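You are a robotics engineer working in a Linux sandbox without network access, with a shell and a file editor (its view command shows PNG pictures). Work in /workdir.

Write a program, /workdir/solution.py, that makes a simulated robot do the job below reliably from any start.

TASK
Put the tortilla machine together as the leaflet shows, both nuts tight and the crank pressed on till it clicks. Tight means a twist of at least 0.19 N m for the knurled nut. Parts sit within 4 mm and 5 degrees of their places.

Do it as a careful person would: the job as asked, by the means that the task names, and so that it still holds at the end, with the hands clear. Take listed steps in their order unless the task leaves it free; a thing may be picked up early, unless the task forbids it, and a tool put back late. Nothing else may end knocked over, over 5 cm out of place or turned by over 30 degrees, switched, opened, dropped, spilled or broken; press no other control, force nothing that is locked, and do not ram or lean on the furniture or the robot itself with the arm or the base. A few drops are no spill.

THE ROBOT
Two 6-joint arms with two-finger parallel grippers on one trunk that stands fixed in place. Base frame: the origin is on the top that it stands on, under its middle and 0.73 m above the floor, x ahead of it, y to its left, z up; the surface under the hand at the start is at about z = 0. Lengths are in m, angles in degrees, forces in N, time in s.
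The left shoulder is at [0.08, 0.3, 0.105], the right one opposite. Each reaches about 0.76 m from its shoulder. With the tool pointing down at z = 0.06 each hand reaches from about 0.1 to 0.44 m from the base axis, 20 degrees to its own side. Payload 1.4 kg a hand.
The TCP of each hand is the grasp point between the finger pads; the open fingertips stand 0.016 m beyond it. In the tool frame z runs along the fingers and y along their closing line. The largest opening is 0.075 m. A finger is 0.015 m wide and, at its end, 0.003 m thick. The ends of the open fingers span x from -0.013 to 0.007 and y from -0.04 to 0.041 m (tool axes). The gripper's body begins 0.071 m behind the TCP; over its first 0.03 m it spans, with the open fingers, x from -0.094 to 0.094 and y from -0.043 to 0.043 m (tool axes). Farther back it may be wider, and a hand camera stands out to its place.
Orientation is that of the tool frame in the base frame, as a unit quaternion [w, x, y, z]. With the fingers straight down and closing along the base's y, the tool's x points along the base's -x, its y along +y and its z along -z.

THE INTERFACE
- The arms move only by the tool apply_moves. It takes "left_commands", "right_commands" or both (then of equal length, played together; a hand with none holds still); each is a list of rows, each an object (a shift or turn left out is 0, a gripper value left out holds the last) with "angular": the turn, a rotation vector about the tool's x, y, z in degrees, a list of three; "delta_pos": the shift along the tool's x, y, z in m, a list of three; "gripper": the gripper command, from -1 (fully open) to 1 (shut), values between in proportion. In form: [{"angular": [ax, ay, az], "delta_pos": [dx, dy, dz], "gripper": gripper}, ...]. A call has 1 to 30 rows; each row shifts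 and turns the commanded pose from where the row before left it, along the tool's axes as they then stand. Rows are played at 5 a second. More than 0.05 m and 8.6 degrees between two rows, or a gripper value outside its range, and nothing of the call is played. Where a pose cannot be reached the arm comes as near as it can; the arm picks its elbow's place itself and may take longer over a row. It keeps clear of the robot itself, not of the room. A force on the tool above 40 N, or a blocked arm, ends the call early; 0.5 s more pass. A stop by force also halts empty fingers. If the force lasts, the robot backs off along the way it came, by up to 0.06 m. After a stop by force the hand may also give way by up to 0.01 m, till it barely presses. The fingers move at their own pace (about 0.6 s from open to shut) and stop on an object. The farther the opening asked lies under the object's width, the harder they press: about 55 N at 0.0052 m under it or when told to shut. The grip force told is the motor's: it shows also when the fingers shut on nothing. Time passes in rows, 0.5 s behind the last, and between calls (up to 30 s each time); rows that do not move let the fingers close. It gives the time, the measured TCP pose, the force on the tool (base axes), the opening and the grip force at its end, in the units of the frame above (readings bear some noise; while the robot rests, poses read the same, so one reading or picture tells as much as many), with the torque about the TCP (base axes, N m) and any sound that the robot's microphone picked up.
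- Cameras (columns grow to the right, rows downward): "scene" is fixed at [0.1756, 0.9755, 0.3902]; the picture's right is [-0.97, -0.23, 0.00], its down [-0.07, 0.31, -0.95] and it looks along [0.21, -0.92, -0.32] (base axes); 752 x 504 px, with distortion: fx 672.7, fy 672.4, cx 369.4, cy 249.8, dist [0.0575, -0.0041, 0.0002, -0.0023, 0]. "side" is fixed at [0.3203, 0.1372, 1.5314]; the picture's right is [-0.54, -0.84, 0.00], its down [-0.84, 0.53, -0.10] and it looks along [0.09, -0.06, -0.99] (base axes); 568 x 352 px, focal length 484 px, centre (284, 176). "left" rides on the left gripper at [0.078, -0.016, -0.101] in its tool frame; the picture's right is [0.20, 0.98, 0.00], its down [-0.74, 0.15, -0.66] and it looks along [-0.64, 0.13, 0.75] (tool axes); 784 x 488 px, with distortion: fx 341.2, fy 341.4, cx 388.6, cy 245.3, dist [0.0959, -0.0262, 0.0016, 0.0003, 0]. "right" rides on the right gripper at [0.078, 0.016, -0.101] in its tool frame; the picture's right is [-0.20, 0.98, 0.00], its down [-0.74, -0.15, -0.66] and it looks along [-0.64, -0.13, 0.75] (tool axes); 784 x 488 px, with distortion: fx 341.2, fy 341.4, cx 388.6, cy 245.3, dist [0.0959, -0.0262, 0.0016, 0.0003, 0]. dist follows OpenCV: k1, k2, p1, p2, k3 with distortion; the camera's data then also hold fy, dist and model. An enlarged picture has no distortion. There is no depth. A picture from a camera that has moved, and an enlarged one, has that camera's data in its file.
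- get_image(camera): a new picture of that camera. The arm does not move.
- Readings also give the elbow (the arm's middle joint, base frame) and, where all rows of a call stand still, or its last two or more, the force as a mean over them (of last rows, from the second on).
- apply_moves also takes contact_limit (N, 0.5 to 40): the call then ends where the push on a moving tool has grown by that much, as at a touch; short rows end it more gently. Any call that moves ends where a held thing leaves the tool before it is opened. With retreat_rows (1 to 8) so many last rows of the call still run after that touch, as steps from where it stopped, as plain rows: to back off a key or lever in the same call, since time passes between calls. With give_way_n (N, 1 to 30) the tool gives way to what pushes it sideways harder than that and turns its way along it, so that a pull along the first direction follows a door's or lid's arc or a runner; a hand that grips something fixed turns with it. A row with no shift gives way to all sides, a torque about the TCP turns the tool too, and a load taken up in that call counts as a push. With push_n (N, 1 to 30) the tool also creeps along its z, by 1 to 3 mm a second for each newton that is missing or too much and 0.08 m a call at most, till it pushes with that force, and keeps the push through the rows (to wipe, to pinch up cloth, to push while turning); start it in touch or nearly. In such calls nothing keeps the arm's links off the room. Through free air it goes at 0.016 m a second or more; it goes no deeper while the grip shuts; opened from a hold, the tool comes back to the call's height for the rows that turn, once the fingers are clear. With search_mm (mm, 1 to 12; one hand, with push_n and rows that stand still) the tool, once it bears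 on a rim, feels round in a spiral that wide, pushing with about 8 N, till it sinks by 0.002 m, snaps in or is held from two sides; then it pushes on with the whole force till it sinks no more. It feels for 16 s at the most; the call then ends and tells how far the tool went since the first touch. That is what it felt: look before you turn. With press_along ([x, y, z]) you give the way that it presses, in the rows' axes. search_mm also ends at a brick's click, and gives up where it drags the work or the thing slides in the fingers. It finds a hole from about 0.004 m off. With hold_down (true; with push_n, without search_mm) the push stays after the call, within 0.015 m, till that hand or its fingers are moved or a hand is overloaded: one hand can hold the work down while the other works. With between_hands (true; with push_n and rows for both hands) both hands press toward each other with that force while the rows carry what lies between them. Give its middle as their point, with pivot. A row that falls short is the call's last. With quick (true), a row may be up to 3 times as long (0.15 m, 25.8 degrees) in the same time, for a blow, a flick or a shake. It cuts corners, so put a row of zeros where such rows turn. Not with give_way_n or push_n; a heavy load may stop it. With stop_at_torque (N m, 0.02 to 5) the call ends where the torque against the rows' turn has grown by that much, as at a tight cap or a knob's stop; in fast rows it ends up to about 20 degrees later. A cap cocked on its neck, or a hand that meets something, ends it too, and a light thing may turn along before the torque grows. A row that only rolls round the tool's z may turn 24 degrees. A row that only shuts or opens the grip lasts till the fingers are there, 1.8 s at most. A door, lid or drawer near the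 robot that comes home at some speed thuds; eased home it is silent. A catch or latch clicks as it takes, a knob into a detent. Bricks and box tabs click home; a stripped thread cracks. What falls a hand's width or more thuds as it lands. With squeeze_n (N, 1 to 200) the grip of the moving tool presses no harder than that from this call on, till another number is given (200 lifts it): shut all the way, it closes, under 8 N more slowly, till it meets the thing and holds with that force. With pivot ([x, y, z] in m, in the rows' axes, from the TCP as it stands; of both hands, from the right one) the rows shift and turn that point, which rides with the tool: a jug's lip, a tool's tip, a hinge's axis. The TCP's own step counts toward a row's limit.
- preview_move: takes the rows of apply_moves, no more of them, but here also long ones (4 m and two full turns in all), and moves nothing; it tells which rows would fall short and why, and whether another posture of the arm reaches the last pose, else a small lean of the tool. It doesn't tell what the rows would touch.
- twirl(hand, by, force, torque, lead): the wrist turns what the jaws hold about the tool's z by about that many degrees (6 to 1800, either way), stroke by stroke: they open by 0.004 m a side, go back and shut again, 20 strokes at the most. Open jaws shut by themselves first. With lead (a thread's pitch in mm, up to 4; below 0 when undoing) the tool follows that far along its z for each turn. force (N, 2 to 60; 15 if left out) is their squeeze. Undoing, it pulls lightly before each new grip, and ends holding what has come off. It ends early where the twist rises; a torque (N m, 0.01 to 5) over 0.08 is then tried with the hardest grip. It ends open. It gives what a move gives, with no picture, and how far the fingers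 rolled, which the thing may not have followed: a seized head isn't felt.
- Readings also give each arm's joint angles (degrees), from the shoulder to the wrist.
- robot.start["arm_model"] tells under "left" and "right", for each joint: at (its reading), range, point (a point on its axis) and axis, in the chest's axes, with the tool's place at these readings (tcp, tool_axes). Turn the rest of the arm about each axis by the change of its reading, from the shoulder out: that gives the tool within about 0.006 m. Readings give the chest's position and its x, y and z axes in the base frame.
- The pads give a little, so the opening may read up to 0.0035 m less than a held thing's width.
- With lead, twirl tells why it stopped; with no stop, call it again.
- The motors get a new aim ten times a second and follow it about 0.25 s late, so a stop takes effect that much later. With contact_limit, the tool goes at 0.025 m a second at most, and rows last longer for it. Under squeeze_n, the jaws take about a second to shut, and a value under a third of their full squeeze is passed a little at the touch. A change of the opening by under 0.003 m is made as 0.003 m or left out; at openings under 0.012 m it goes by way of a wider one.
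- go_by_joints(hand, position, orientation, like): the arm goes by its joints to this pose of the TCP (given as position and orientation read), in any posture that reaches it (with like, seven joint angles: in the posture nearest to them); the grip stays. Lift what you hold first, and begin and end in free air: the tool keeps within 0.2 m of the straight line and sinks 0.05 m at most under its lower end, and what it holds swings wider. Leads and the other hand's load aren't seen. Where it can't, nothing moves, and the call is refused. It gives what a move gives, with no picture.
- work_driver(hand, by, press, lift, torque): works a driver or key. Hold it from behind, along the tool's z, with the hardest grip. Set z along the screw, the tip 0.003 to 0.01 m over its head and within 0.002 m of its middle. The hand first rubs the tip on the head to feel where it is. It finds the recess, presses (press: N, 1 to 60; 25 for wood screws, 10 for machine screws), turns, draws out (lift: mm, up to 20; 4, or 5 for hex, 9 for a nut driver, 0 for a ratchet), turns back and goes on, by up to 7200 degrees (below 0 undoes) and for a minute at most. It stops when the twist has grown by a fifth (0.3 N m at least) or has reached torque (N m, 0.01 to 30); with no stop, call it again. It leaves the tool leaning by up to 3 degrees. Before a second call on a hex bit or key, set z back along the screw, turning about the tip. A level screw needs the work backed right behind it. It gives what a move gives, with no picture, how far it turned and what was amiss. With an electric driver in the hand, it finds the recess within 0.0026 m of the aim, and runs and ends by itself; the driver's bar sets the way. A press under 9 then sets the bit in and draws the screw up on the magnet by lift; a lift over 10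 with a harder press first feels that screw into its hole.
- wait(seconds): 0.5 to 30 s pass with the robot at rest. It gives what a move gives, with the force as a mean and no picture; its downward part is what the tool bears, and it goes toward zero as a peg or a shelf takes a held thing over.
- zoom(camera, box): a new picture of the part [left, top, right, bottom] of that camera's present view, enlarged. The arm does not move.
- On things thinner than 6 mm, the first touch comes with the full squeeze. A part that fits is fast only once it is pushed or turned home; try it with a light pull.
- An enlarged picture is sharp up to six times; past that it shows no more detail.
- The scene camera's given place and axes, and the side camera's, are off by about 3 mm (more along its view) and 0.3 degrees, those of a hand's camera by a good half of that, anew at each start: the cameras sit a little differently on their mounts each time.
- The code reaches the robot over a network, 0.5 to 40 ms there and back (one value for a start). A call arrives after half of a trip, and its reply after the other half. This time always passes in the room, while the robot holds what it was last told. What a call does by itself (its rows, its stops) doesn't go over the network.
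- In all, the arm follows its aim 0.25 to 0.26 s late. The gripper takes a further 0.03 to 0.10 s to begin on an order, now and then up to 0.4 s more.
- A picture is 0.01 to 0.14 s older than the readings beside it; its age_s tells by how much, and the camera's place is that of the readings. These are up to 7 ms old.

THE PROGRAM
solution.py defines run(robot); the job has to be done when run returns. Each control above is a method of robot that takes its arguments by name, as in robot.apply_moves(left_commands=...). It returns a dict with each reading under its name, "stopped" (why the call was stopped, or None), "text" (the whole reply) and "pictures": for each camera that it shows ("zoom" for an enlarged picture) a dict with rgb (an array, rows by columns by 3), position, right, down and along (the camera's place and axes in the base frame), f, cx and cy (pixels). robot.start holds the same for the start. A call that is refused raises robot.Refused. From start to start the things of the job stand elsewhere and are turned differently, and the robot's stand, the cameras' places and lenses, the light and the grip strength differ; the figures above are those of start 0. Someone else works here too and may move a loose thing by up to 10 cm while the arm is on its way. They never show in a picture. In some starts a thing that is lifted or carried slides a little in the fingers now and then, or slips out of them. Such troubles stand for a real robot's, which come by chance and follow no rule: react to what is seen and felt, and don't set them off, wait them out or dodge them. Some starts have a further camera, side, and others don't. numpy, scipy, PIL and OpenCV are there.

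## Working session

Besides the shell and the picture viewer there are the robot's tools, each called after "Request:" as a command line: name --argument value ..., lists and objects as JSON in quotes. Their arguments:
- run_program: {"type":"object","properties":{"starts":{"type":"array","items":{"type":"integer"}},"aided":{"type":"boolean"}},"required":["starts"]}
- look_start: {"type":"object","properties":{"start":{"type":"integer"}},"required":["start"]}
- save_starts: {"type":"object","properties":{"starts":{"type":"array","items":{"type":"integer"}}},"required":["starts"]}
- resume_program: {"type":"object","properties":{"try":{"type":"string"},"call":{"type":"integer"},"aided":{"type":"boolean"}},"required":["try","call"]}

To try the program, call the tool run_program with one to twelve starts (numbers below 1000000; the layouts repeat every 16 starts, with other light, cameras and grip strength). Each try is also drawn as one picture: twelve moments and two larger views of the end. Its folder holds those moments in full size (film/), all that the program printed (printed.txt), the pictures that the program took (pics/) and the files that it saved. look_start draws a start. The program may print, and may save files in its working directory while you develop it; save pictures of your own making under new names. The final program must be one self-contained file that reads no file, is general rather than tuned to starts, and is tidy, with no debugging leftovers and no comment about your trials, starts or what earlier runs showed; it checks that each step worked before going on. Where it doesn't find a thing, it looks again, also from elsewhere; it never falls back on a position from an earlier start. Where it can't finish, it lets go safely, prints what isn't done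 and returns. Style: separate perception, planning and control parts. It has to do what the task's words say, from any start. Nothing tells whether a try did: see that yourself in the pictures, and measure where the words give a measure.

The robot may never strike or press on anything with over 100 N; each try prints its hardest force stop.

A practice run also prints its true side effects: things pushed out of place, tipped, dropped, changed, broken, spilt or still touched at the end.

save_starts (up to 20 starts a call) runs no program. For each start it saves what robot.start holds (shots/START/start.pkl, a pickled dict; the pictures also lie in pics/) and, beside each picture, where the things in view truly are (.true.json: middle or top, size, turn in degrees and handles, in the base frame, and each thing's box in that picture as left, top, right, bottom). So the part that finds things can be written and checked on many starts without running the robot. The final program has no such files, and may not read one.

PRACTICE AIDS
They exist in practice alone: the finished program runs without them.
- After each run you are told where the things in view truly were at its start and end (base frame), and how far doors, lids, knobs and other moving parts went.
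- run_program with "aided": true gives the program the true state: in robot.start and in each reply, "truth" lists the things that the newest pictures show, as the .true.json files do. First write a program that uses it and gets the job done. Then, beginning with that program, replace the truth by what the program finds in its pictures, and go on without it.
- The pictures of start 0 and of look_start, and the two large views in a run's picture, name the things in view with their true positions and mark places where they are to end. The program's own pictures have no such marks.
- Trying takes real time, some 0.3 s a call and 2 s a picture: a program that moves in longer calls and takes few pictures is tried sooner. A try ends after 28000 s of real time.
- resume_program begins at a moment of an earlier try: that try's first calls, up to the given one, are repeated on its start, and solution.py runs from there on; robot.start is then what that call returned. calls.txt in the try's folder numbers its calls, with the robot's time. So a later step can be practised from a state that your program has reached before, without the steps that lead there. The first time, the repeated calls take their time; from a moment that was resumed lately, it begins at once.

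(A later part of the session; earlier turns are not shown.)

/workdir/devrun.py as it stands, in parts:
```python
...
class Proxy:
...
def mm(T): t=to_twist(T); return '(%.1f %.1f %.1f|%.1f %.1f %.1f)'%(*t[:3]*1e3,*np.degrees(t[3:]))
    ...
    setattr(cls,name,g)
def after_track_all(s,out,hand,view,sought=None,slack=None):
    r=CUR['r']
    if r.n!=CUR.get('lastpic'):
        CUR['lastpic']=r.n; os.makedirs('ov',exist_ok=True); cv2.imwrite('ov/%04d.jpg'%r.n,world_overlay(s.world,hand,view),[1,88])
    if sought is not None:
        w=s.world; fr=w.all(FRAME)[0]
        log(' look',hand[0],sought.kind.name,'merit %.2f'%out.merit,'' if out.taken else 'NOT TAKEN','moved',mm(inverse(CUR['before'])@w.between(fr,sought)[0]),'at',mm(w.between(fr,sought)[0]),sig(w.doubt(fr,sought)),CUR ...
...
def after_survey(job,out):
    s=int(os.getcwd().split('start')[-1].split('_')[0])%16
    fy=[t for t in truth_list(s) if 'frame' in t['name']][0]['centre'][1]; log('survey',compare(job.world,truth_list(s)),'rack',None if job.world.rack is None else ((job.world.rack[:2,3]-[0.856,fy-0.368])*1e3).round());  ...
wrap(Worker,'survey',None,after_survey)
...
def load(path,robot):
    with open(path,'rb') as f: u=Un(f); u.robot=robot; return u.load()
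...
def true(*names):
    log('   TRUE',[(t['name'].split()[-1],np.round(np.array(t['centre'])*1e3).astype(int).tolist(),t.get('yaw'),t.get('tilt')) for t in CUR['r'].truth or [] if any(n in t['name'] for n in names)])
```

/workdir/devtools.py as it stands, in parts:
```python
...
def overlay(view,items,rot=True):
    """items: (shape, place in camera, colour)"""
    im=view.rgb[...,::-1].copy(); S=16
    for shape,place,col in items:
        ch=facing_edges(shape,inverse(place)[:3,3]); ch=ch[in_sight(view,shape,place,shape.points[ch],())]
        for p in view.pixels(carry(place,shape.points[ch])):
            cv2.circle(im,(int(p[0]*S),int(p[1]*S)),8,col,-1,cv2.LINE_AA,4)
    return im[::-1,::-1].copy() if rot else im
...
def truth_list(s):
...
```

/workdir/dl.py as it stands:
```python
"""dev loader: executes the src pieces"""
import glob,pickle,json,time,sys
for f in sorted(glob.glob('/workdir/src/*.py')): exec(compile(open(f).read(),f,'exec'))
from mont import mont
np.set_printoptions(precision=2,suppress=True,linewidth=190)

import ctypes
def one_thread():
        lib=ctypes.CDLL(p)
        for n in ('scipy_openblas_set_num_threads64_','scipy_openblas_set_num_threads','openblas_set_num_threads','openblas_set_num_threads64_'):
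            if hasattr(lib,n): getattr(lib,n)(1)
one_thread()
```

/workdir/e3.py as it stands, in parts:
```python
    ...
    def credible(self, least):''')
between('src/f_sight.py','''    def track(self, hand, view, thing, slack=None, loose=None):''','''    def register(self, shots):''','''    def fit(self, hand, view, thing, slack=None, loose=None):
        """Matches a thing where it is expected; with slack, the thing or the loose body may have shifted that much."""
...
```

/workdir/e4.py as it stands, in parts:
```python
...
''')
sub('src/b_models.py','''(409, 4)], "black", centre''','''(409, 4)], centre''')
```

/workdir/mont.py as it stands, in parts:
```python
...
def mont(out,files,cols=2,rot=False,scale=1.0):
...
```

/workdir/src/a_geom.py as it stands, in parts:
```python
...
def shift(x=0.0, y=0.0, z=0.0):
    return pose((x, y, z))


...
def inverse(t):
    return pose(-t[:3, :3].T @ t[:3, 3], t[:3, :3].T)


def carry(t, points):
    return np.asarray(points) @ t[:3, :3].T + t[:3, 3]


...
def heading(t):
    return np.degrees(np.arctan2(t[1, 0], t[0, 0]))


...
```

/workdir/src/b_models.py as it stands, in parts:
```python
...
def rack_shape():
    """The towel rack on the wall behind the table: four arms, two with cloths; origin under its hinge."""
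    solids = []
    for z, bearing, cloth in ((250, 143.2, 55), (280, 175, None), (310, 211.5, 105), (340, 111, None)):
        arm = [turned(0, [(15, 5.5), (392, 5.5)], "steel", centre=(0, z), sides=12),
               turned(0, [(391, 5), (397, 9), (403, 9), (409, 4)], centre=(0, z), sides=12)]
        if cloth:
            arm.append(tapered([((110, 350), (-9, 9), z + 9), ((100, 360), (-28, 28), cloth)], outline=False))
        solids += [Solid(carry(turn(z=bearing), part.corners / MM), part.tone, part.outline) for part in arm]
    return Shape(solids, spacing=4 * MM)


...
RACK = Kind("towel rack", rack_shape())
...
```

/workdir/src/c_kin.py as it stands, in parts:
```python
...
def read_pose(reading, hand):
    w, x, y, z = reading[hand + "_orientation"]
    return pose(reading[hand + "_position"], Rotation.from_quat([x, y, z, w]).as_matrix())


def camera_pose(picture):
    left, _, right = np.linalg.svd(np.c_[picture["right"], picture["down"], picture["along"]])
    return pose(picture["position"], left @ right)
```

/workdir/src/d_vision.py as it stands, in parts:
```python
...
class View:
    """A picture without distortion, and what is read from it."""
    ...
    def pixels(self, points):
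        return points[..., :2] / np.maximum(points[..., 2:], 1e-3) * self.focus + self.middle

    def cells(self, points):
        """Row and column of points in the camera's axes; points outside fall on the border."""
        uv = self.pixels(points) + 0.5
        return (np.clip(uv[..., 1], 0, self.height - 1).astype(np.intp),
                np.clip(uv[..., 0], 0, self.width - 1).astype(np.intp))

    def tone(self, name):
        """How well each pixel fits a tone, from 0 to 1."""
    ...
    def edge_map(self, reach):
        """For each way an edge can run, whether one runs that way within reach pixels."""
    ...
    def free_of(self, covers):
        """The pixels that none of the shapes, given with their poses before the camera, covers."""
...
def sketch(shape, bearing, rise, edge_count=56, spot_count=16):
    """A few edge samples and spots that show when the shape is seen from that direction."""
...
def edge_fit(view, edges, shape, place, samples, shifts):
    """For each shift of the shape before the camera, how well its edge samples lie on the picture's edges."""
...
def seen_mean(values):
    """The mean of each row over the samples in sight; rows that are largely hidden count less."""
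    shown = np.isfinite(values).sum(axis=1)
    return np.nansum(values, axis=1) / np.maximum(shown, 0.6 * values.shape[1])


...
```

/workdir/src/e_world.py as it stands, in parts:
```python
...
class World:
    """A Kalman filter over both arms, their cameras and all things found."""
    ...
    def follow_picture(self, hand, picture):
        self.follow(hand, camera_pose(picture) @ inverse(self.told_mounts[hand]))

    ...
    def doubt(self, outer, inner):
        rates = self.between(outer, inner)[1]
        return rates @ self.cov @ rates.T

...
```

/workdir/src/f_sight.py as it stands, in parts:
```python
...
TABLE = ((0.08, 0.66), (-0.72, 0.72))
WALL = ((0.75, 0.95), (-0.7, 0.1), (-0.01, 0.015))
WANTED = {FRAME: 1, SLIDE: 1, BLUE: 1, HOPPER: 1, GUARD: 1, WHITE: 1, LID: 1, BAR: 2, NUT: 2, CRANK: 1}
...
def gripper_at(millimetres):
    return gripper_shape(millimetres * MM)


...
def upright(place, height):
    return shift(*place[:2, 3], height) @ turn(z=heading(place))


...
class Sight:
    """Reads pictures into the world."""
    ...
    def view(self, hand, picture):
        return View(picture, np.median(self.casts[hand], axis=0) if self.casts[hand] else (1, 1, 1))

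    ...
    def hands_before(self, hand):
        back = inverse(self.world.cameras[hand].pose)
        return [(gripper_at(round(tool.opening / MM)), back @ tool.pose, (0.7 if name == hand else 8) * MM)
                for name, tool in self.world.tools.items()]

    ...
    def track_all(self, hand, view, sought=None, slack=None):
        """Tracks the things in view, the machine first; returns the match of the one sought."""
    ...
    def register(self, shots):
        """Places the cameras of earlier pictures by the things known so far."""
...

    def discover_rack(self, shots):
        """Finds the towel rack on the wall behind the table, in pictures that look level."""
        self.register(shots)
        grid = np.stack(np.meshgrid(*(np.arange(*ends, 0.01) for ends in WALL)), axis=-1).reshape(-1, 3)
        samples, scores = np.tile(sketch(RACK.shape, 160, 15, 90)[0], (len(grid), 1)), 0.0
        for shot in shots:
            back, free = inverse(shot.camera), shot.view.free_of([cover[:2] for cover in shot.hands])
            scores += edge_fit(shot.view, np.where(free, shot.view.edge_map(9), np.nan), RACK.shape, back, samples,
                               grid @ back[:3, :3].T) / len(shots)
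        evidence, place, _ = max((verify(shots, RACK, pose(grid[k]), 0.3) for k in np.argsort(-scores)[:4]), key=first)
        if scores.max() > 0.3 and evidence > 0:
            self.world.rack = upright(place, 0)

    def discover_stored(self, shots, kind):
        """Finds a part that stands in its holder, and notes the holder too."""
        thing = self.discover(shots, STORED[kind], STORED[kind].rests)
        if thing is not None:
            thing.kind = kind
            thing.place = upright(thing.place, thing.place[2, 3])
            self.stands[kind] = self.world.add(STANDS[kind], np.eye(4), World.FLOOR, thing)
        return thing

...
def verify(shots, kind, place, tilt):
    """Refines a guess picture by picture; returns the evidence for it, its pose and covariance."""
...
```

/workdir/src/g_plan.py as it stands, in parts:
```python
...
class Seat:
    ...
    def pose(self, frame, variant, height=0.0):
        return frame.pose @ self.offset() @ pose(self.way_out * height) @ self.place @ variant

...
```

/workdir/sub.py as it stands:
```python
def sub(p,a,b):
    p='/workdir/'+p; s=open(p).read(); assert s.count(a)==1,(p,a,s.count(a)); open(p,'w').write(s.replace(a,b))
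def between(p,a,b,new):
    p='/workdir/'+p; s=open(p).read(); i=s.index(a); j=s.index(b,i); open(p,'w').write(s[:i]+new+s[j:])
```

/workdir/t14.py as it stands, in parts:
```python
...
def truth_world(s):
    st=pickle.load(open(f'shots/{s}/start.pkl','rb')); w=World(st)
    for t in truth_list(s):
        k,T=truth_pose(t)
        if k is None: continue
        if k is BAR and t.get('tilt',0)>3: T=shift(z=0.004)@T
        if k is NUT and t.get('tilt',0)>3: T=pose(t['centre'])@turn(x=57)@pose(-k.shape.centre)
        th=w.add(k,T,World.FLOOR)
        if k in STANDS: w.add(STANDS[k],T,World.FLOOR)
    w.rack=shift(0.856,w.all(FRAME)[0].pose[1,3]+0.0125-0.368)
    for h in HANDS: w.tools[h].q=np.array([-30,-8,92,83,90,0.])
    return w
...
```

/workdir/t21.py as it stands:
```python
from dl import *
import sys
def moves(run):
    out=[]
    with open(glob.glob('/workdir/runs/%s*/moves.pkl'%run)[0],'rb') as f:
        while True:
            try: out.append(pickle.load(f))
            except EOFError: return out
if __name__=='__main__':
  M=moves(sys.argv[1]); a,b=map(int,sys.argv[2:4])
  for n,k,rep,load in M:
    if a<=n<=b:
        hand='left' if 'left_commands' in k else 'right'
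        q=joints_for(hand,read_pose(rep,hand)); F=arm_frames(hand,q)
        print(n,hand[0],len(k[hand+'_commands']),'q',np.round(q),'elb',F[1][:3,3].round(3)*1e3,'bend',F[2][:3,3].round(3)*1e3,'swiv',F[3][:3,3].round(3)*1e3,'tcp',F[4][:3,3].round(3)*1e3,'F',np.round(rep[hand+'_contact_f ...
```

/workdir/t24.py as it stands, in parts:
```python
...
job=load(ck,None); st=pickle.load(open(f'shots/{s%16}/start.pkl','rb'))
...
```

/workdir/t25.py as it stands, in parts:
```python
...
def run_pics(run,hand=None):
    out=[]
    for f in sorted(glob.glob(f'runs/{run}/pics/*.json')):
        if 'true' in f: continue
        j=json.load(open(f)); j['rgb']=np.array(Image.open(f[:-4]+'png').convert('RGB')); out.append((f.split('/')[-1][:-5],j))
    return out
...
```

```bash
cd /workdir && cat > t36.py <<'EOF'
"""rack overlays from a run's checkpoint"""
from t25 import *
from devrun import load,Proxy,mm
class R: start=None; Refused=Exception
ims=[]
for run in sys.argv[1:]:
    s=int(run.split('start')[1]); job=load('runs/%s/st/38.pkl'%run,Proxy(R)); w=job.world; si=job.sight
    fy=[t for t in truth_list(s%16) if 'frame' in t['name']][0]['centre'][1]
    P=run_pics(run); P=[p for p in P if not p[0].startswith('000')]
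    for n,p in (P[0],P[9]):
        h=n.split('_')[1]; w.follow_picture(h,p); v=si.view(h,p); si.track_all(h,v); back=inverse(w.cameras[h].pose)
        ims.append(overlay(v,[(RACK.shape,back@w.rack,(0,255,0)),(RACK.shape,back@shift(0.856,fy-0.368),(255,0,255))]))
        print(run,h,w.cameras[h].pose[:3,3].round(2),mm(w.rack))
mont('v/a.jpg',ims,2,scale=1)
EOF
python t36.py 025_start16 024_start5; python t24.py 025_start16 | head -20; grep -h -A3 "towel" shots/*/pics/*.true.json | head -5; python - <<'EOF'
import json,glob
for s in range(16):
    seen={}
    for f in sorted(glob.glob(f'/workdir/shots/{s}/pics/*.true.json')):
        j=json.load(open(f)); L=j if isinstance(j,list) else j.get('things',j)
        for t in L: seen.setdefault(t['name'],t)
    fy=seen['tortilla machine frame']['centre'][1]
    print(s,fy,[(n[:6],t['pivot'],t['handles'],t['now']) for n,t in seen.items() if 'towel' in n])
EOF
```

```text
332 -9 ('palm', 'second', 17) 30 [] []
333 -5 ('wrist', 'second', 0) 2 [] []
335 -5 ('wrist', 'second', 0) 4 [] []
337 3 ('wrist', 'second', 1) 7 [] []
338 10 ('wrist', 'second', 0) 5 [] []
339 9 ('wrist', 'second', 1) 7 [] []
341 11 ('wrist', 'second', 0) 6 [] ['hopper']
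861 1 ('wrist', 'second', 8) 21 [] ['lid']
{"time_s": 0.0, "things": [{"name": "tortilla machine frame", "centre": [0.325, -0.055, 0.062], "size": [0.184, 0.15, 0.123], "yaw": -90.0, "tilt": 0, "foot_top_z": [0.0, 0.123]}, {"name": "white roller", "centre": [0.375, 0.253, 0.035], "size": [0.046, 0.046, 0.186], "yaw": -180.0, "tilt": 90, "foot_top_z": [0.012, 0.058], "box": [52, -7, 517, 183]}, {"name": "blue roller", "centre": [0.295, 0.264, 0.035], "size": [0.046, 0.046, 0.164], "yaw": -180.0, "tilt": 90, "foot_top_z": [0.012, 0.058], "box": [537, -5, 566, 1]}, {"name": "bearing bar", "centre": [0.44, 0.14, 0.022], "size": [0.018, 0.1, 0.027], "yaw": -90.0, "tilt": 0, "foot_top_z": [0.008, 0.035], "box": [-8, 52, 122, 243]}, {"name": "bearing bar", "centre": [0.44, 0.088, 0.022], "size": [0.018, 0.1, 0.027], "yaw": -90.0, "tilt": 0, "foot_top_z": [0.008, 0.035], "box": [-23, 153, 18, 229]}, {"name": "gear guard", "centre": [0.469, 0.285, 0.058], "size": [0.012, 0.106, 0.099], "yaw": 0.0, "tilt": 0, "foot_top_z": [0.008, 0.107], "box": [267, 227, 437, 362]}, {"name": "dough hopper", "centre": [0.467, -0.298, 0.033], "size": [0.148, 0.09, 0.052], "yaw": -120.0, "tilt": 1, "foot_top_z": [0.005, 0.06]}, {"name": "hopper lid", "centre": [0.472, -0.505, 0.025], "size": [0.104, 0.076, 0.034], "yaw": -83.0, "tilt": 0, "foot_top_z": [0.008, 0.042]}, {"name": "tortilla slide", "centre": [0.317, -0.356, 0.023], "size": [0.121, 0.124, 0.03], "yaw": -83.0, "tilt": 0, "foot_top_z": [0.008, 0.038]}, {"name": "knurled nut", "centre": [0.446, 0.198, 0.016], "size": [0.025, 0.025, 0.015], "yaw": -121.0, "tilt": 0, "foot_top_z": [0.008, 0.023], "box": [179, 159, 231, 205]}, {"name": "machine crank", "centre": [0.34, -0.513, 0.018], "size": [0.072, 0.02, 0.066], "yaw": 7.0, "tilt": 90, "foot_top_z":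 [0.008, 0.028]}, {"name": "parts board", "centre": [0.38, 0.215, 0.02], "size": [0.3, 0.25, 0.039], "yaw": -90.0, "tilt": 0, "foot_top_z": [0.0, 0.039], "box": [-25, -11, 567, 275]}, {"name": "parts board", "centre": [0.383, -0.424, 0.004], "size": [0.3, 0.25, 0.008], "yaw": -83.0, "tilt": 0, "foot_top_z": [0.0, 0.008]}, {"name": "tortilla machine leaflet", "centre": [0.62, 0.156, 0.133], "size": [0.42, 0.193, 0.265], "yaw": -91.0, "tilt": 0, "foot_top_z": [0.0, 0.265], "box": [-26, 225, 432, 505]}, {"name": "glass cloth", "centre": [0.665, -0.292, 0.151], "corners": [[0.765, -0.355, 0.113], [0.584, -0.21, 0.239], [0.566, -0.231, 0.205], [0.744, -0.373, 0.092]], "top_z": 0.261, "own_corners": [[0.763, -0.355, 0.049], [0.587, -0.217, 0.047], [0.576, -0.229, 0.05], [0.745, -0.37, 0.05]], "lies_open": 0.13}, {"name": "second towel arm", "centre": [0.657, -0.406, 0.28], "handles": [[0.5, -0.392, 0.28]], "moves": "turns", "axis": [0.0, 0.0, 1.0], "pivot": [0.819, -0.42, 0.28], "now": 77.0, "shut_open": [0.0, 122.0]}]}
--
{"time_s": 0.0, "things": [{"name": "tortilla machine frame", "centre": [0.325, -0.055, 0.062], "size": [0.184, 0.15, 0.123], "yaw": -90.0, "tilt": 0, "foot_top_z": [0.0, 0.123], "box": [638, -12, 803, 83]}, {"name": "white roller", "centre": [0.375, 0.253, 0.035], "size": [0.046, 0.046, 0.186], "yaw": -180.0, "tilt": 90, "foot_top_z": [0.012, 0.058]}, {"name": "blue roller", "centre": [0.295, 0.264, 0.035], "size": [0.046, 0.046, 0.164], "yaw": -180.0, "tilt": 90, "foot_top_z": [0.012, 0.058]}, {"name": "bearing bar", "centre": [0.44, 0.14, 0.022], "size": [0.018, 0.1, 0.027], "yaw": -90.0, "tilt": 0, "foot_top_z": [0.008, 0.035]}, {"name": "bearing bar", "centre": [0.44, 0.088, 0.022], "size": [0.018, 0.1, 0.027], "yaw": -90.0, "tilt": 0, "foot_top_z": [0.008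, 0.035]}, {"name": "gear guard", "centre": [0.469, 0.285, 0.058], "size": [0.012, 0.106, 0.099], "yaw": 0.0, "tilt": 0, "foot_top_z": [0.008, 0.107]}, {"name": "dough hopper", "centre": [0.467, -0.298, 0.033], "size": [0.148, 0.09, 0.052], "yaw": -120.0, "tilt": 1, "foot_top_z": [0.005, 0.06], "box": [312, 139, 497, 320]}, {"name": "hopper lid", "centre": [0.472, -0.505, 0.025], "size": [0.104, 0.076, 0.034], "yaw": -83.0, "tilt": 0, "foot_top_z": [0.008, 0.042], "box": [37, 220, 228, 330]}, {"name": "tortilla slide", "centre": [0.317, -0.356, 0.023], "size": [0.121, 0.124, 0.03], "yaw": -83.0, "tilt": 0, "foot_top_z": [0.008, 0.038], "box": [99, -9, 393, 153]}, {"name": "knurled nut", "centre": [0.446, 0.198, 0.016], "size": [0.025, 0.025, 0.015], "yaw": -121.0, "tilt": 0, "foot_top_z": [0.008, 0.023]}, {"name": "machine crank", "centre": [0.34, -0.513, 0.018], "size": [0.072, 0.02, 0.066], "yaw": 7.0, "tilt": 90, "foot_top_z": [0.008, 0.028], "box": [-24, 7, 56, 179]}, {"name": "parts board", "centre": [0.38, 0.215, 0.02], "size": [0.3, 0.25, 0.039], "yaw": -90.0, "tilt": 0, "foot_top_z": [0.0, 0.039]}, {"name": "parts board", "centre": [0.383, -0.424, 0.004], "size": [0.3, 0.25, 0.008], "yaw": -83.0, "tilt": 0, "foot_top_z": [0.0, 0.008], "box": [-25, -11, 458, 329]}, {"name": "tortilla machine leaflet", "centre": [0.62, 0.156, 0.133], "size": [0.42, 0.193, 0.265], "yaw": -91.0, "tilt": 0, "foot_top_z": [0.0, 0.265], "box": [678, 217, 802, 391]}, {"name": "glass cloth", "centre": [0.665, -0.292, 0.151], "corners": [[0.765, -0.355, 0.113], [0.584, -0.21, 0.239], [0.566, -0.231, 0.205], [0.744, -0.373, 0.092]], "top_z": 0.261, "own_corners": [[0.763, -0.355, 0.049], [0.587, -0.217, 0.047], [0.576, -0.229, 0.05], [0.745, -0.37, 0.05]], "lies_open": 0.13, "box": [423, 348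, 535, 420]}, {"name": "second towel arm", "centre": [0.657, -0.406, 0.28], "handles": [[0.5, -0.392, 0.28]], "moves": "turns", "axis": [0.0, 0.0, 1.0], "pivot": [0.819, -0.42, 0.28], "now": 77.0, "shut_open": [0.0, 122.0]}]}
--
{"time_s": 0.0, "things": [{"name": "tortilla machine frame", "centre": [0.325, -0.055, 0.062], "size": [0.184, 0.15, 0.123], "yaw": -90.0, "tilt": 0, "foot_top_z": [0.0, 0.123], "box": [263, 185, 377, 297]}, {"name": "white roller", "centre": [0.375, 0.253, 0.035], "size": [0.046, 0.046, 0.186], "yaw": -180.0, "tilt": 90, "foot_top_z": [0.012, 0.058], "box": [291, 164, 327, 205]}, {"name": "blue roller", "centre": [0.295, 0.264, 0.035], "size": [0.046, 0.046, 0.164], "yaw": -180.0, "tilt": 90, "foot_top_z": [0.012, 0.058], "box": [253, 167, 285, 210]}, {"name": "bearing bar", "centre": [0.44, 0.14, 0.022], "size": [0.018, 0.1, 0.027], "yaw": -90.0, "tilt": 0, "foot_top_z": [0.008, 0.035], "box": [339, 200, 382, 213]}, {"name": "bearing bar", "centre": [0.44, 0.088, 0.022], "size": [0.018, 0.1, 0.027], "yaw": -90.0, "tilt": 0, "foot_top_z": [0.008, 0.035], "box": [339, 208, 390, 226]}, {"name": "gear guard", "centre": [0.469, 0.285, 0.058], "size": [0.012, 0.106, 0.099], "yaw": 0.0, "tilt": 0, "foot_top_z": [0.008, 0.107], "box": [343, 140, 360, 198]}, {"name": "dough hopper", "centre": [0.467, -0.298, 0.033], "size": [0.148, 0.09, 0.052], "yaw": -120.0, "tilt": 1, "foot_top_z": [0.005, 0.06], "box": [413, 272, 495, 356]}, {"name": "hopper lid", "centre": [0.472, -0.505, 0.025], "size": [0.104, 0.076, 0.034], "yaw": -83.0, "tilt": 0, "foot_top_z": [0.008, 0.042], "box": [478, 374, 597, 452]}, {"name": "tortilla slide", "centre": [0.317, -0.356, 0.023], "size": [0.121, 0.124, 0.03], "yaw": -83.0, "tilt": 0, "foot_top_z": [0.008, 0.038], "box": [294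, 324, 428, 404]}, {"name": "knurled nut", "centre": [0.446, 0.198, 0.016], "size": [0.025, 0.025, 0.015], "yaw": -121.0, "tilt": 0, "foot_top_z": [0.008, 0.023], "box": [345, 197, 357, 202]}, {"name": "machine crank", "centre": [0.34, -0.513, 0.018], "size": [0.072, 0.02, 0.066], "yaw": 7.0, "tilt": 90, "foot_top_z": [0.008, 0.028], "box": [374, 414, 466, 456]}, {"name": "parts board", "centre": [0.38, 0.215, 0.02], "size": [0.3, 0.25, 0.039], "yaw": -90.0, "tilt": 0, "foot_top_z": [0.0, 0.039], "box": [246, 176, 394, 245]}, {"name": "parts board", "centre": [0.383, -0.424, 0.004], "size": [0.3, 0.25, 0.008], "yaw": -83.0, "tilt": 0, "foot_top_z": [0.0, 0.008], "box": [286, 318, 607, 508]}, {"name": "tortilla machine leaflet", "centre": [0.62, 0.156, 0.133], "size": [0.42, 0.193, 0.265], "yaw": -91.0, "tilt": 0, "foot_top_z": [0.0, 0.265], "box": [368, 81, 516, 251]}, {"name": "glass cloth", "centre": [0.665, -0.292, 0.151], "corners": [[0.765, -0.355, 0.113], [0.584, -0.21, 0.239], [0.566, -0.231, 0.205], [0.744, -0.373, 0.092]], "top_z": 0.261, "own_corners": [[0.763, -0.355, 0.049], [0.587, -0.217, 0.047], [0.576, -0.229, 0.05], [0.745, -0.37, 0.05]], "lies_open": 0.13, "box": [508, 120, 705, 295]}, {"name": "second towel arm", "centre": [0.657, -0.406, 0.28], "handles": [[0.5, -0.392, 0.28]], "moves": "turns", "axis": [0.0, 0.0, 1.0], "pivot": [0.819, -0.42, 0.28], "now": 77.0, "shut_open": [0.0, 122.0], "box": [481, 122, 756, 151]}]}
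0 0.045 []
1 0.045 []
2 0.145 [('second', [0.819, -0.22, 0.28], [[0.5, -0.192, 0.28]], 77.0)]
3 0.095 []
4 -0.005 []
5 0.045 []
6 -0.055 []
7 0.045 []
8 0.045 []
9 0.045 []
10 0.045 []
11 0.145 []
12 0.145 []
13 0.045 []
14 -0.055 [('second', [0.819, -0.42, 0.28], [[0.5, -0.392, 0.28]], 77.0)]
15 -0.005 []Traceback (most recent call last):
  File "/workdir/t36.py", line 11, in <module>
    h=n.split('_')[1]; w.follow_picture(h,p); v=si.view(h,p); si.track_all(h,v); back=inverse(w.cameras[h].pose)
                                                              ~~~~~~~~~~~~^^^^^
  File "/workdir/devrun.py", line 41, in g
    if after: after(s,out,*a,**k)
              ~~~~~^^^^^^^^^^^^^^
  File "/workdir/devrun.py", line 45, in after_track_all
    r=CUR['r']
      ~~~^^^^^
KeyError: 'r'
```

View /workdir/v/a.jpg

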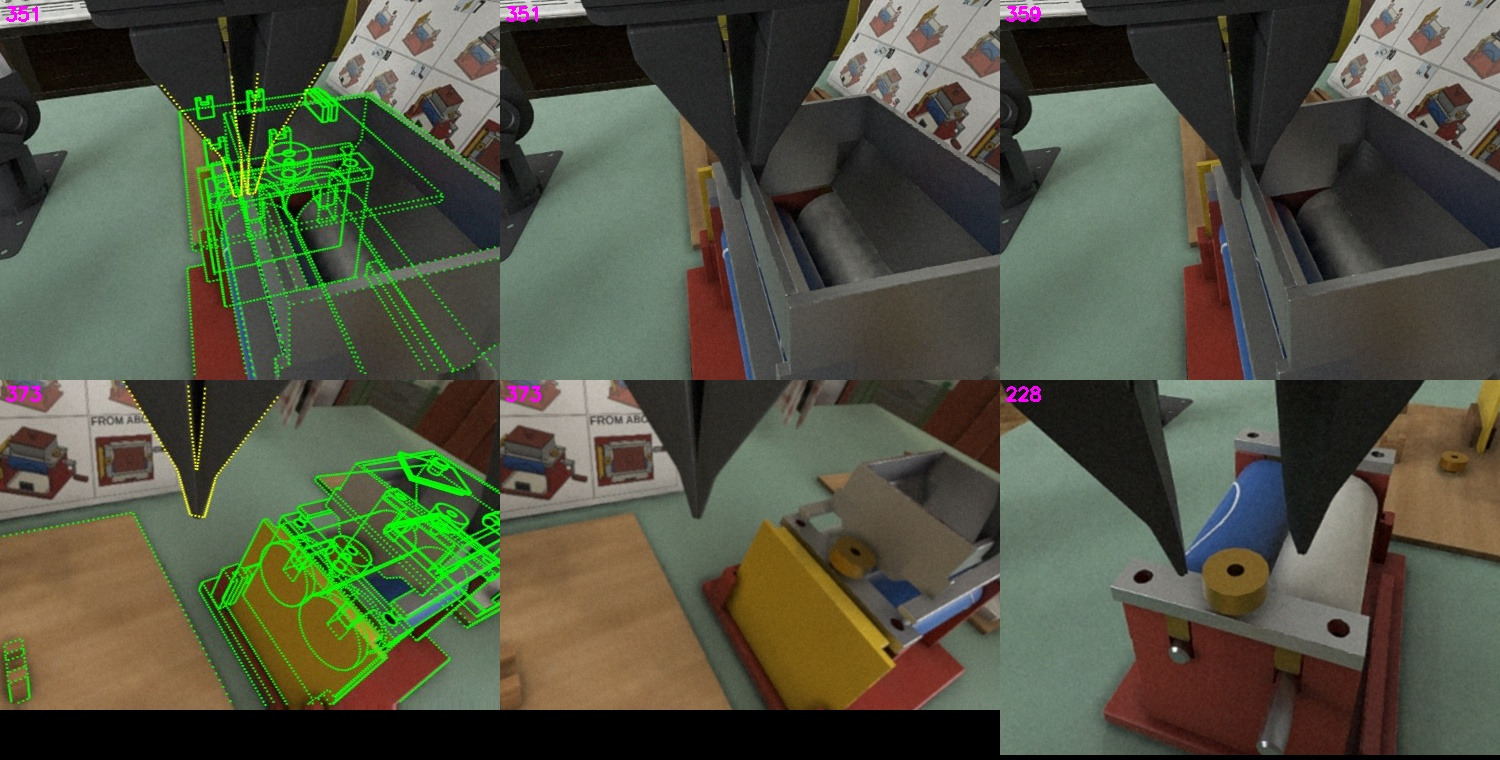

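```bash
cd /workdir && sed -i "s/^def after_track_all(s,out,hand,view,sought=None,slack=None):/&\n    if 'r' not in CUR: return/" devrun.py && python t36.py 025_start16 024_start5
```

```text
025_start16 left [0.11 0.21 0.34] (911.3 -348.6 0.0|0.0 0.0 -1.8)
025_start16 right [ 0.15 -0.26  0.35] (911.3 -348.6 0.0|0.0 0.0 -1.8)
024_start5 left [0.12 0.2  0.35] (888.6 -343.1 0.0|0.0 0.0 -1.1)
024_start5 right [ 0.16 -0.27  0.35] (888.6 -343.1 0.0|0.0 0.0 -1.1)
```

View /workdir/v/a.jpg

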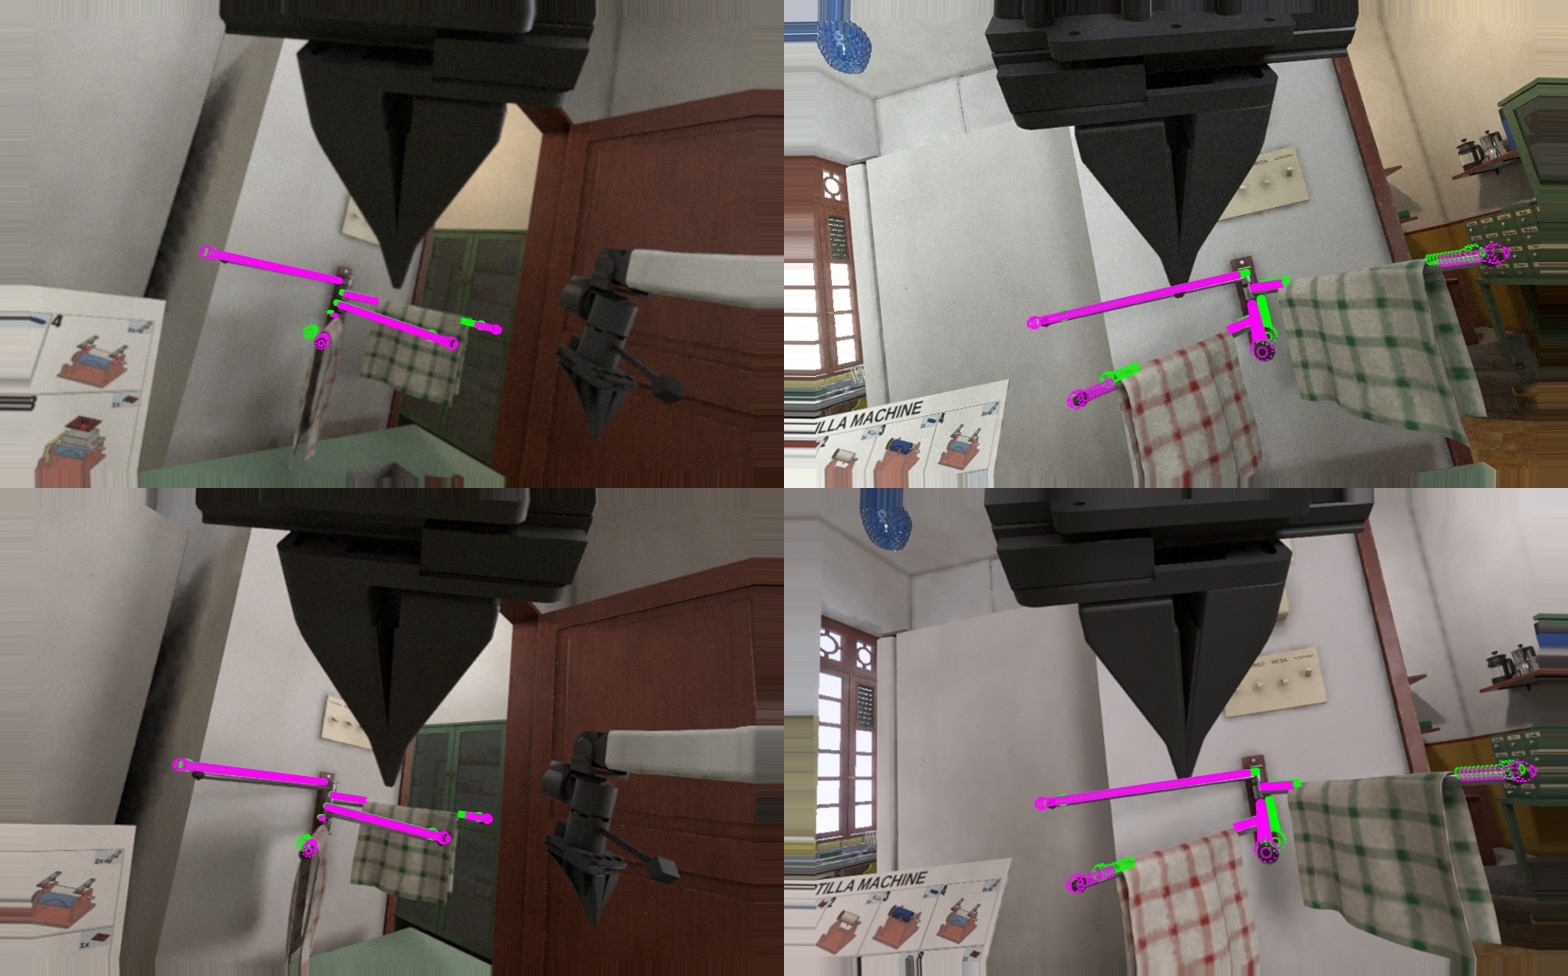

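```bash
cd /workdir && cat > t37.py <<'EOF'
"""level views with camera poses, for measuring the rack"""
from t25 import *
from devrun import load,Proxy,mm
class R: start=None; Refused=Exception
out=[]
for run in sys.argv[1:]:
    s=int(run.split('start')[1]); job=load('runs/%s/st/38.pkl'%run,Proxy(R)); w=job.world; si=job.sight
    fy=[t for t in truth_list(s%16) if 'frame' in t['name']][0]['centre'][1]
    fs=[f for f in sorted(glob.glob(f'runs/{run}/pics/*.json')) if 'true' not in f and '/000' not in f]
    for f in (fs[0],fs[9]):
        p=json.load(open(f)); p['rgb']=np.array(Image.open(f[:-4]+'png').convert('RGB')); h=f.split('_')[-1][:-5]
        w.follow_picture(h,p); v=si.view(h,p); si.track_all(h,v)
        out.append((run,h,fy,p,w.cameras[h].pose,w.doubt(None,w.cameras[h]),si.hands_before(h) and None,np.median(si.casts[h],axis=0)))
pickle.dump(out,open('v/rack.pkl','wb'))
def model(p,L,bs): return [np.array([p[0]+L*np.cos(np.radians(b)),p[1]+L*np.sin(np.radians(b)),z]) for b,z in zip(bs,(.25,.28,.31,.34))]+[np.array([p[0],p[1],.28])]
ims=[]
for run,h,fy,p,cam,_,_,_ in out[:6]:
    v=View(p); im=v.rgb[:,:,::-1].copy()
    for col,M in (((255,0,255),model((0.856,fy-0.368),0.4,(143.2,175,211.5,111))),((0,255,0),model((0.819,fy-0.365),0.324,(140,175,215,106)))):
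        for u in v.pixels(carry(inverse(cam),np.array(M))): cv2.drawMarker(im,tuple(u.round().astype(int).tolist()),col,0,7)
    ims.append(im[::-1,::-1][200:440,130:780])
cv2.imwrite('v/a.jpg',cv2.resize(np.vstack([np.hstack(ims[i:i+2]) for i in (0,2,4)]),None,fx=1.25,fy=1.25,interpolation=cv2.INTER_CUBIC))
EOF
python t37.py 025_start16 025_start18 025_start22 025_start25 025_start29 024_start1 024_start5 024_start7 024_start10 024_start15
```

```text
(no output)
```

View /workdir/v/a.jpg

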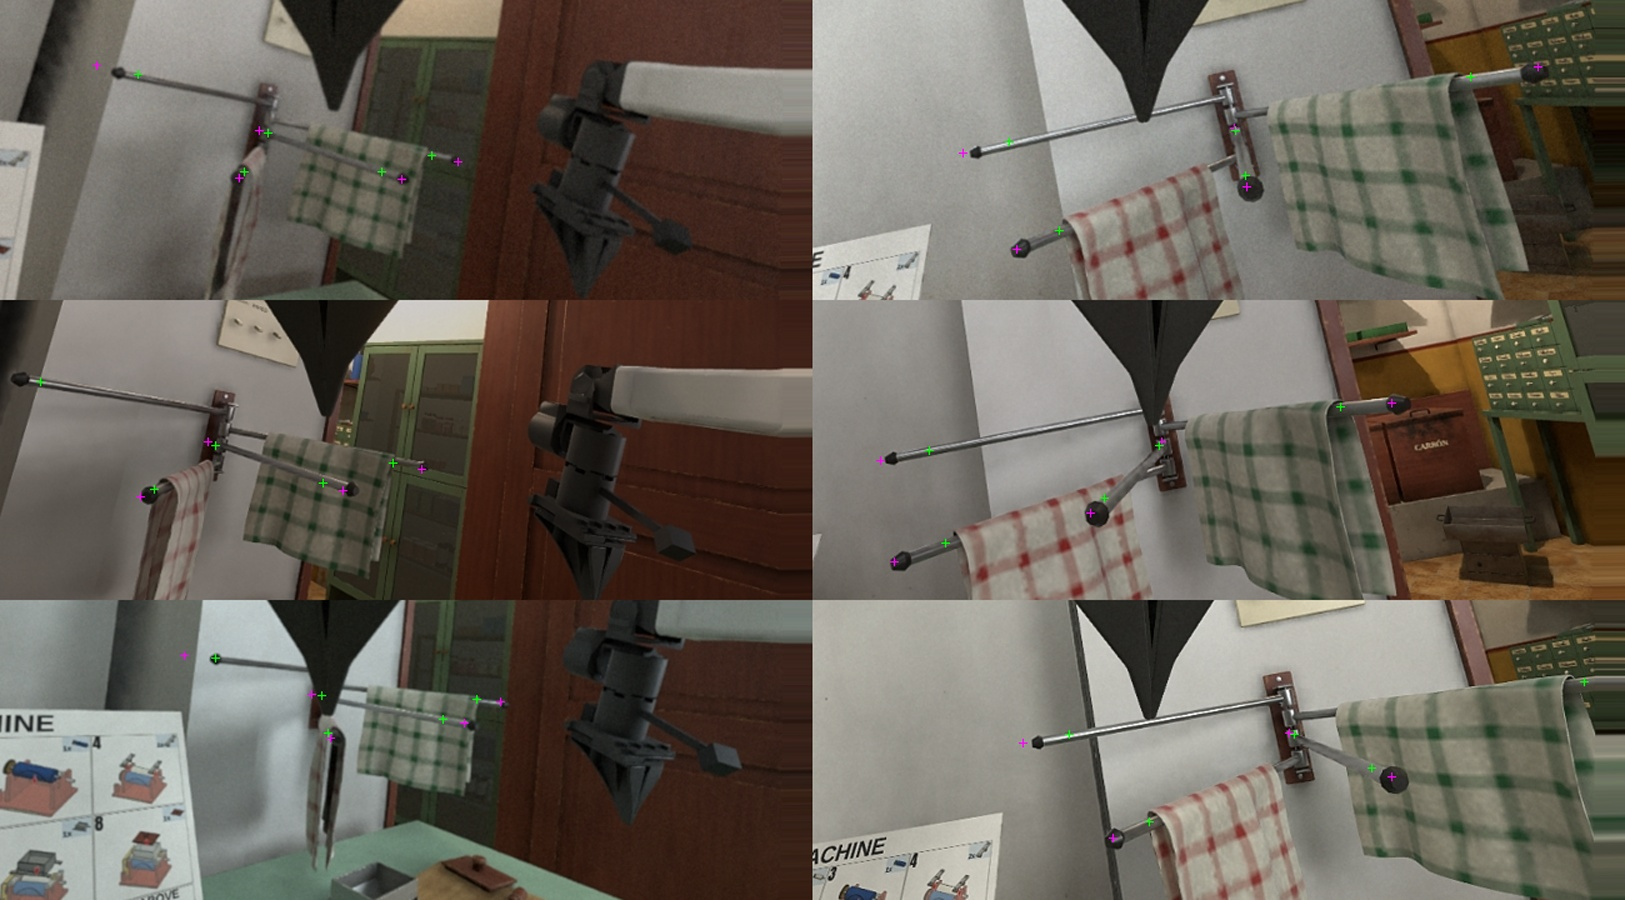

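```bash
cd /workdir && cat > e5.py <<'EOF'
from sub import *
sub('src/b_models.py','''((250, 143.2, 55), (280, 175, None), (310, 211.5, 105), (340, 111, None))''','''((250, 140, 55), (280, 175, None), (310, 215, 105), (340, 106, None))''')
sub('src/b_models.py','''(15, 5.5), (392, 5.5)]''','''(15, 5.5), (355, 5.5)]''')
sub('src/b_models.py','''[(391, 5), (397, 9), (403, 9), (409, 4)]''','''[(354, 5), (360, 9), (366, 9), (372, 4)]''')
sub('src/b_models.py','''((110, 350), (-9, 9), z + 9), ((100, 360), (-28, 28), cloth)''','''((80, 315), (-9, 9), z + 9), ((70, 325), (-28, 28), cloth)''')
EOF
python e5.py; sed -i 's/shift(0.856,w.all(FRAME)\[0\].pose\[1,3\]+0.0125-0.368)/shift(0.819,w.all(FRAME)[0].pose[1,3]+0.0125-0.365)/' t14.py; sed -i 's/\[0.856,fy-0.368\]/[0.819,fy-0.365]/' devrun.py
cat > t38.py <<'EOF'
from devtools import *
D=pickle.load(open('v/rack.pkl','rb'))
class S: pass
def shots_of(k):
    out=[]
    for run,h,fy,p,cam,doubt,_,cast in D[2*k:2*k+2]:
        s=S(); s.hand,s.view,s.camera,s.doubt=h,View(p,cast),cam,doubt
        mount=inverse(read_pose(ST,h))@camera_pose(ST['pictures'][h]); s.hands=s.covers=[(gripper_at(0),inverse(mount),0.0007)]; out.append(s)
    return run,fy,out
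ST=pickle.load(open('shots/0/start.pkl','rb'))
if __name__=='__main__':
  ims=[]
  for k in range(len(D)//2):
    run,fy,shots=shots_of(k); w=World(ST); si=Sight.__new__(Sight); si.world=w; si.register=lambda s:None
    t0=time.time(); si.discover_rack(shots)
    print(run,None if w.rack is None else (((w.rack[:2,3]-[0.819,fy-0.365])*1e3).round(),round(heading(w.rack),1)),'%.1fs'%(time.time()-t0))
    if k<3: ims+=[overlay(s.view,[(RACK.shape,inverse(s.camera)@shift(0.819,fy-0.365),(255,0,255))])[200:440,130:780] for s in shots]
  cv2.imwrite('v/a.jpg',np.vstack([np.hstack(ims[i:i+2]) for i in (0,2,4)]))
EOF
python t38.py
```

```text
025_start16 (array([-15.,  -8.]), np.float64(-1.7)) 0.5s
025_start18 (array([-6., -7.]), np.float64(-0.3)) 0.5s
025_start22 (array([-9., -4.]), np.float64(-0.3)) 0.5s
025_start25 (array([  7., -10.]), np.float64(-0.9)) 0.5s
025_start29 (array([-13.,   2.]), np.float64(-0.4)) 0.5s
024_start1 (array([-3., -5.]), np.float64(0.3)) 0.5s
024_start5 (array([ 66., -28.]), np.float64(-1.0)) 0.5s
024_start7 (array([-0.,  1.]), np.float64(0.1)) 0.5s
024_start10 (array([-18.,  -5.]), np.float64(-1.3)) 0.5s
024_start15 (array([0., 1.]), np.float64(0.9)) 0.5s
```

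View /workdir/v/a.jpg

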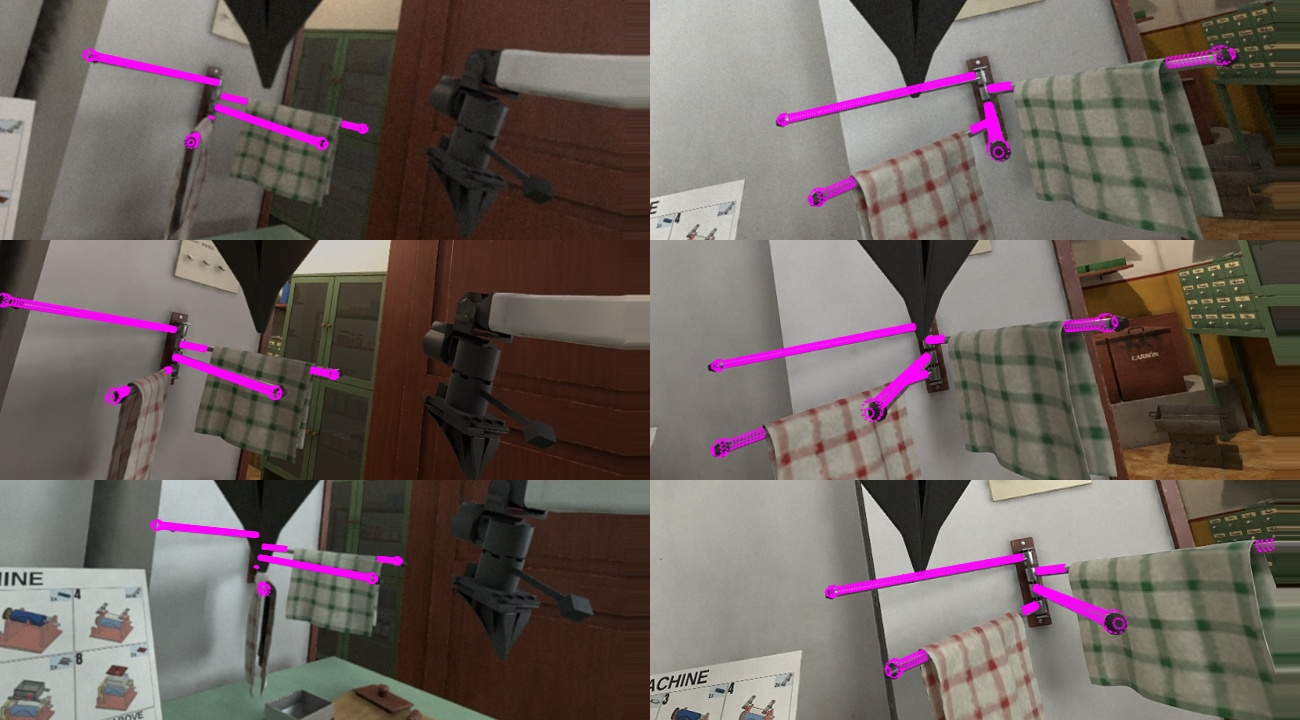

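```bash
cd /workdir && cat > e6.py <<'EOF'
from sub import *
sub('src/b_models.py','''(372, 4)], centre''','''(372, 4)], "black", centre''')
between('src/f_sight.py','''    def discover_rack(self, shots):''','''    def discover_stored(''','''    def discover_rack(self, shots):
        """Finds the towel rack on the wall behind the table by its rods and dark knobs, in pictures that look level."""
        self.register(shots)
        grid = np.stack(np.meshgrid(*(np.arange(*ends, 0.007) for ends in WALL)), axis=-1).reshape(-1, 3)
        knobs = np.array([solid.corners.mean(axis=0) for solid in RACK.shape.solids if solid.tone == "black"])
        samples, scores = np.tile(sketch(RACK.shape, 160, 15, 90)[0], (len(grid), 1)), 0.0
        for shot in shots:
            view, back = shot.view, inverse(shot.camera)
            free, shifts = view.free_of([cover[:2] for cover in shot.hands]), grid @ back[:3, :3].T
            dark = cv2.blur(cv2.dilate(view.tone("black").astype(np.float32), np.ones((5, 5))), (7, 7))
            scores += (edge_fit(view, np.where(free, view.edge_map(9), np.nan), RACK.shape, back, samples, shifts)
                       * (1 + seen_mean(np.where(free, dark, np.nan)[view.cells(carry(back, knobs) + shifts[:, None])])))
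        evidence, place, _ = max((verify(shots, RACK, pose(grid[k]), 0.3) for k in np.argsort(-scores)[:4]), key=first)
        print(scores.max() / len(shots), evidence, (grid[scores.argmax()] - place[:3, 3]).round(3))
        if scores.max() > 0.45 * len(shots):
            self.world.rack = upright(place, 0)

''')
sub('src/f_sight.py','WALL = ((0.75, 0.95), (-0.7, 0.1), (-0.01, 0.015))','WALL = ((0.74, 0.9), (-0.7, 0.1), (-0.007, 0.01))')
EOF
cat sub.py; python e6.py; python t38.py
```

```text
def sub(p,a,b):
    p='/workdir/'+p; s=open(p).read(); assert s.count(a)==1,(p,a,s.count(a)); open(p,'w').write(s.replace(a,b))
def between(p,a,b,new):
    p='/workdir/'+p; s=open(p).read(); i=s.index(a); j=s.index(b,i); open(p,'w').write(s[:i]+new+s[j:])
0.9756177557207921 0.32210914483039876 [-0.01  0.01  0.  ]
025_start16 (array([  1., -15.]), np.float64(-2.5)) 0.6s
1.0893184018938729 0.46945412412018406 [-0.01  0.01  0.  ]
025_start18 (array([ -8., -13.]), np.float64(-1.0)) 0.6s
1.0128963107957092 0.24723552664729145 [-0.  0.  0.]
025_start22 (array([-5., -4.]), np.float64(-0.2)) 0.5s
1.012917327265641 0.3653730460023672 [-0.01  0.01  0.  ]
025_start25 (array([ -0., -15.]), np.float64(-2.5)) 0.6s
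1.0159299895435154 0.17392521478835 [0.01 0.01 0.  ]
025_start29 (array([-14.,  -1.]), np.float64(-1.1)) 0.6s
1.0498381565793575 0.366319300588396 [-0. -0.  0.]
024_start1 (array([-6.,  2.]), np.float64(0.3)) 0.6s
1.03805900532316 0.38407636056941263 [-0.01  0.01  0.  ]
024_start5 (array([  4., -11.]), np.float64(-2.0)) 0.6s
0.9816599588884509 0.30668414534737476 [-0. -0.  0.]
024_start7 (array([-7., -1.]), np.float64(-0.2)) 0.6s
1.060666272821943 0.38671377261644624 [-0.  0.  0.]
024_start10 (array([-14.,  -2.]), np.float64(-0.0)) 0.6s
1.0484043566757744 0.36479636543538296 [-0.01  0.   -0.  ]
024_start15 (array([-3., -4.]), np.float64(-0.0)) 0.6s
```

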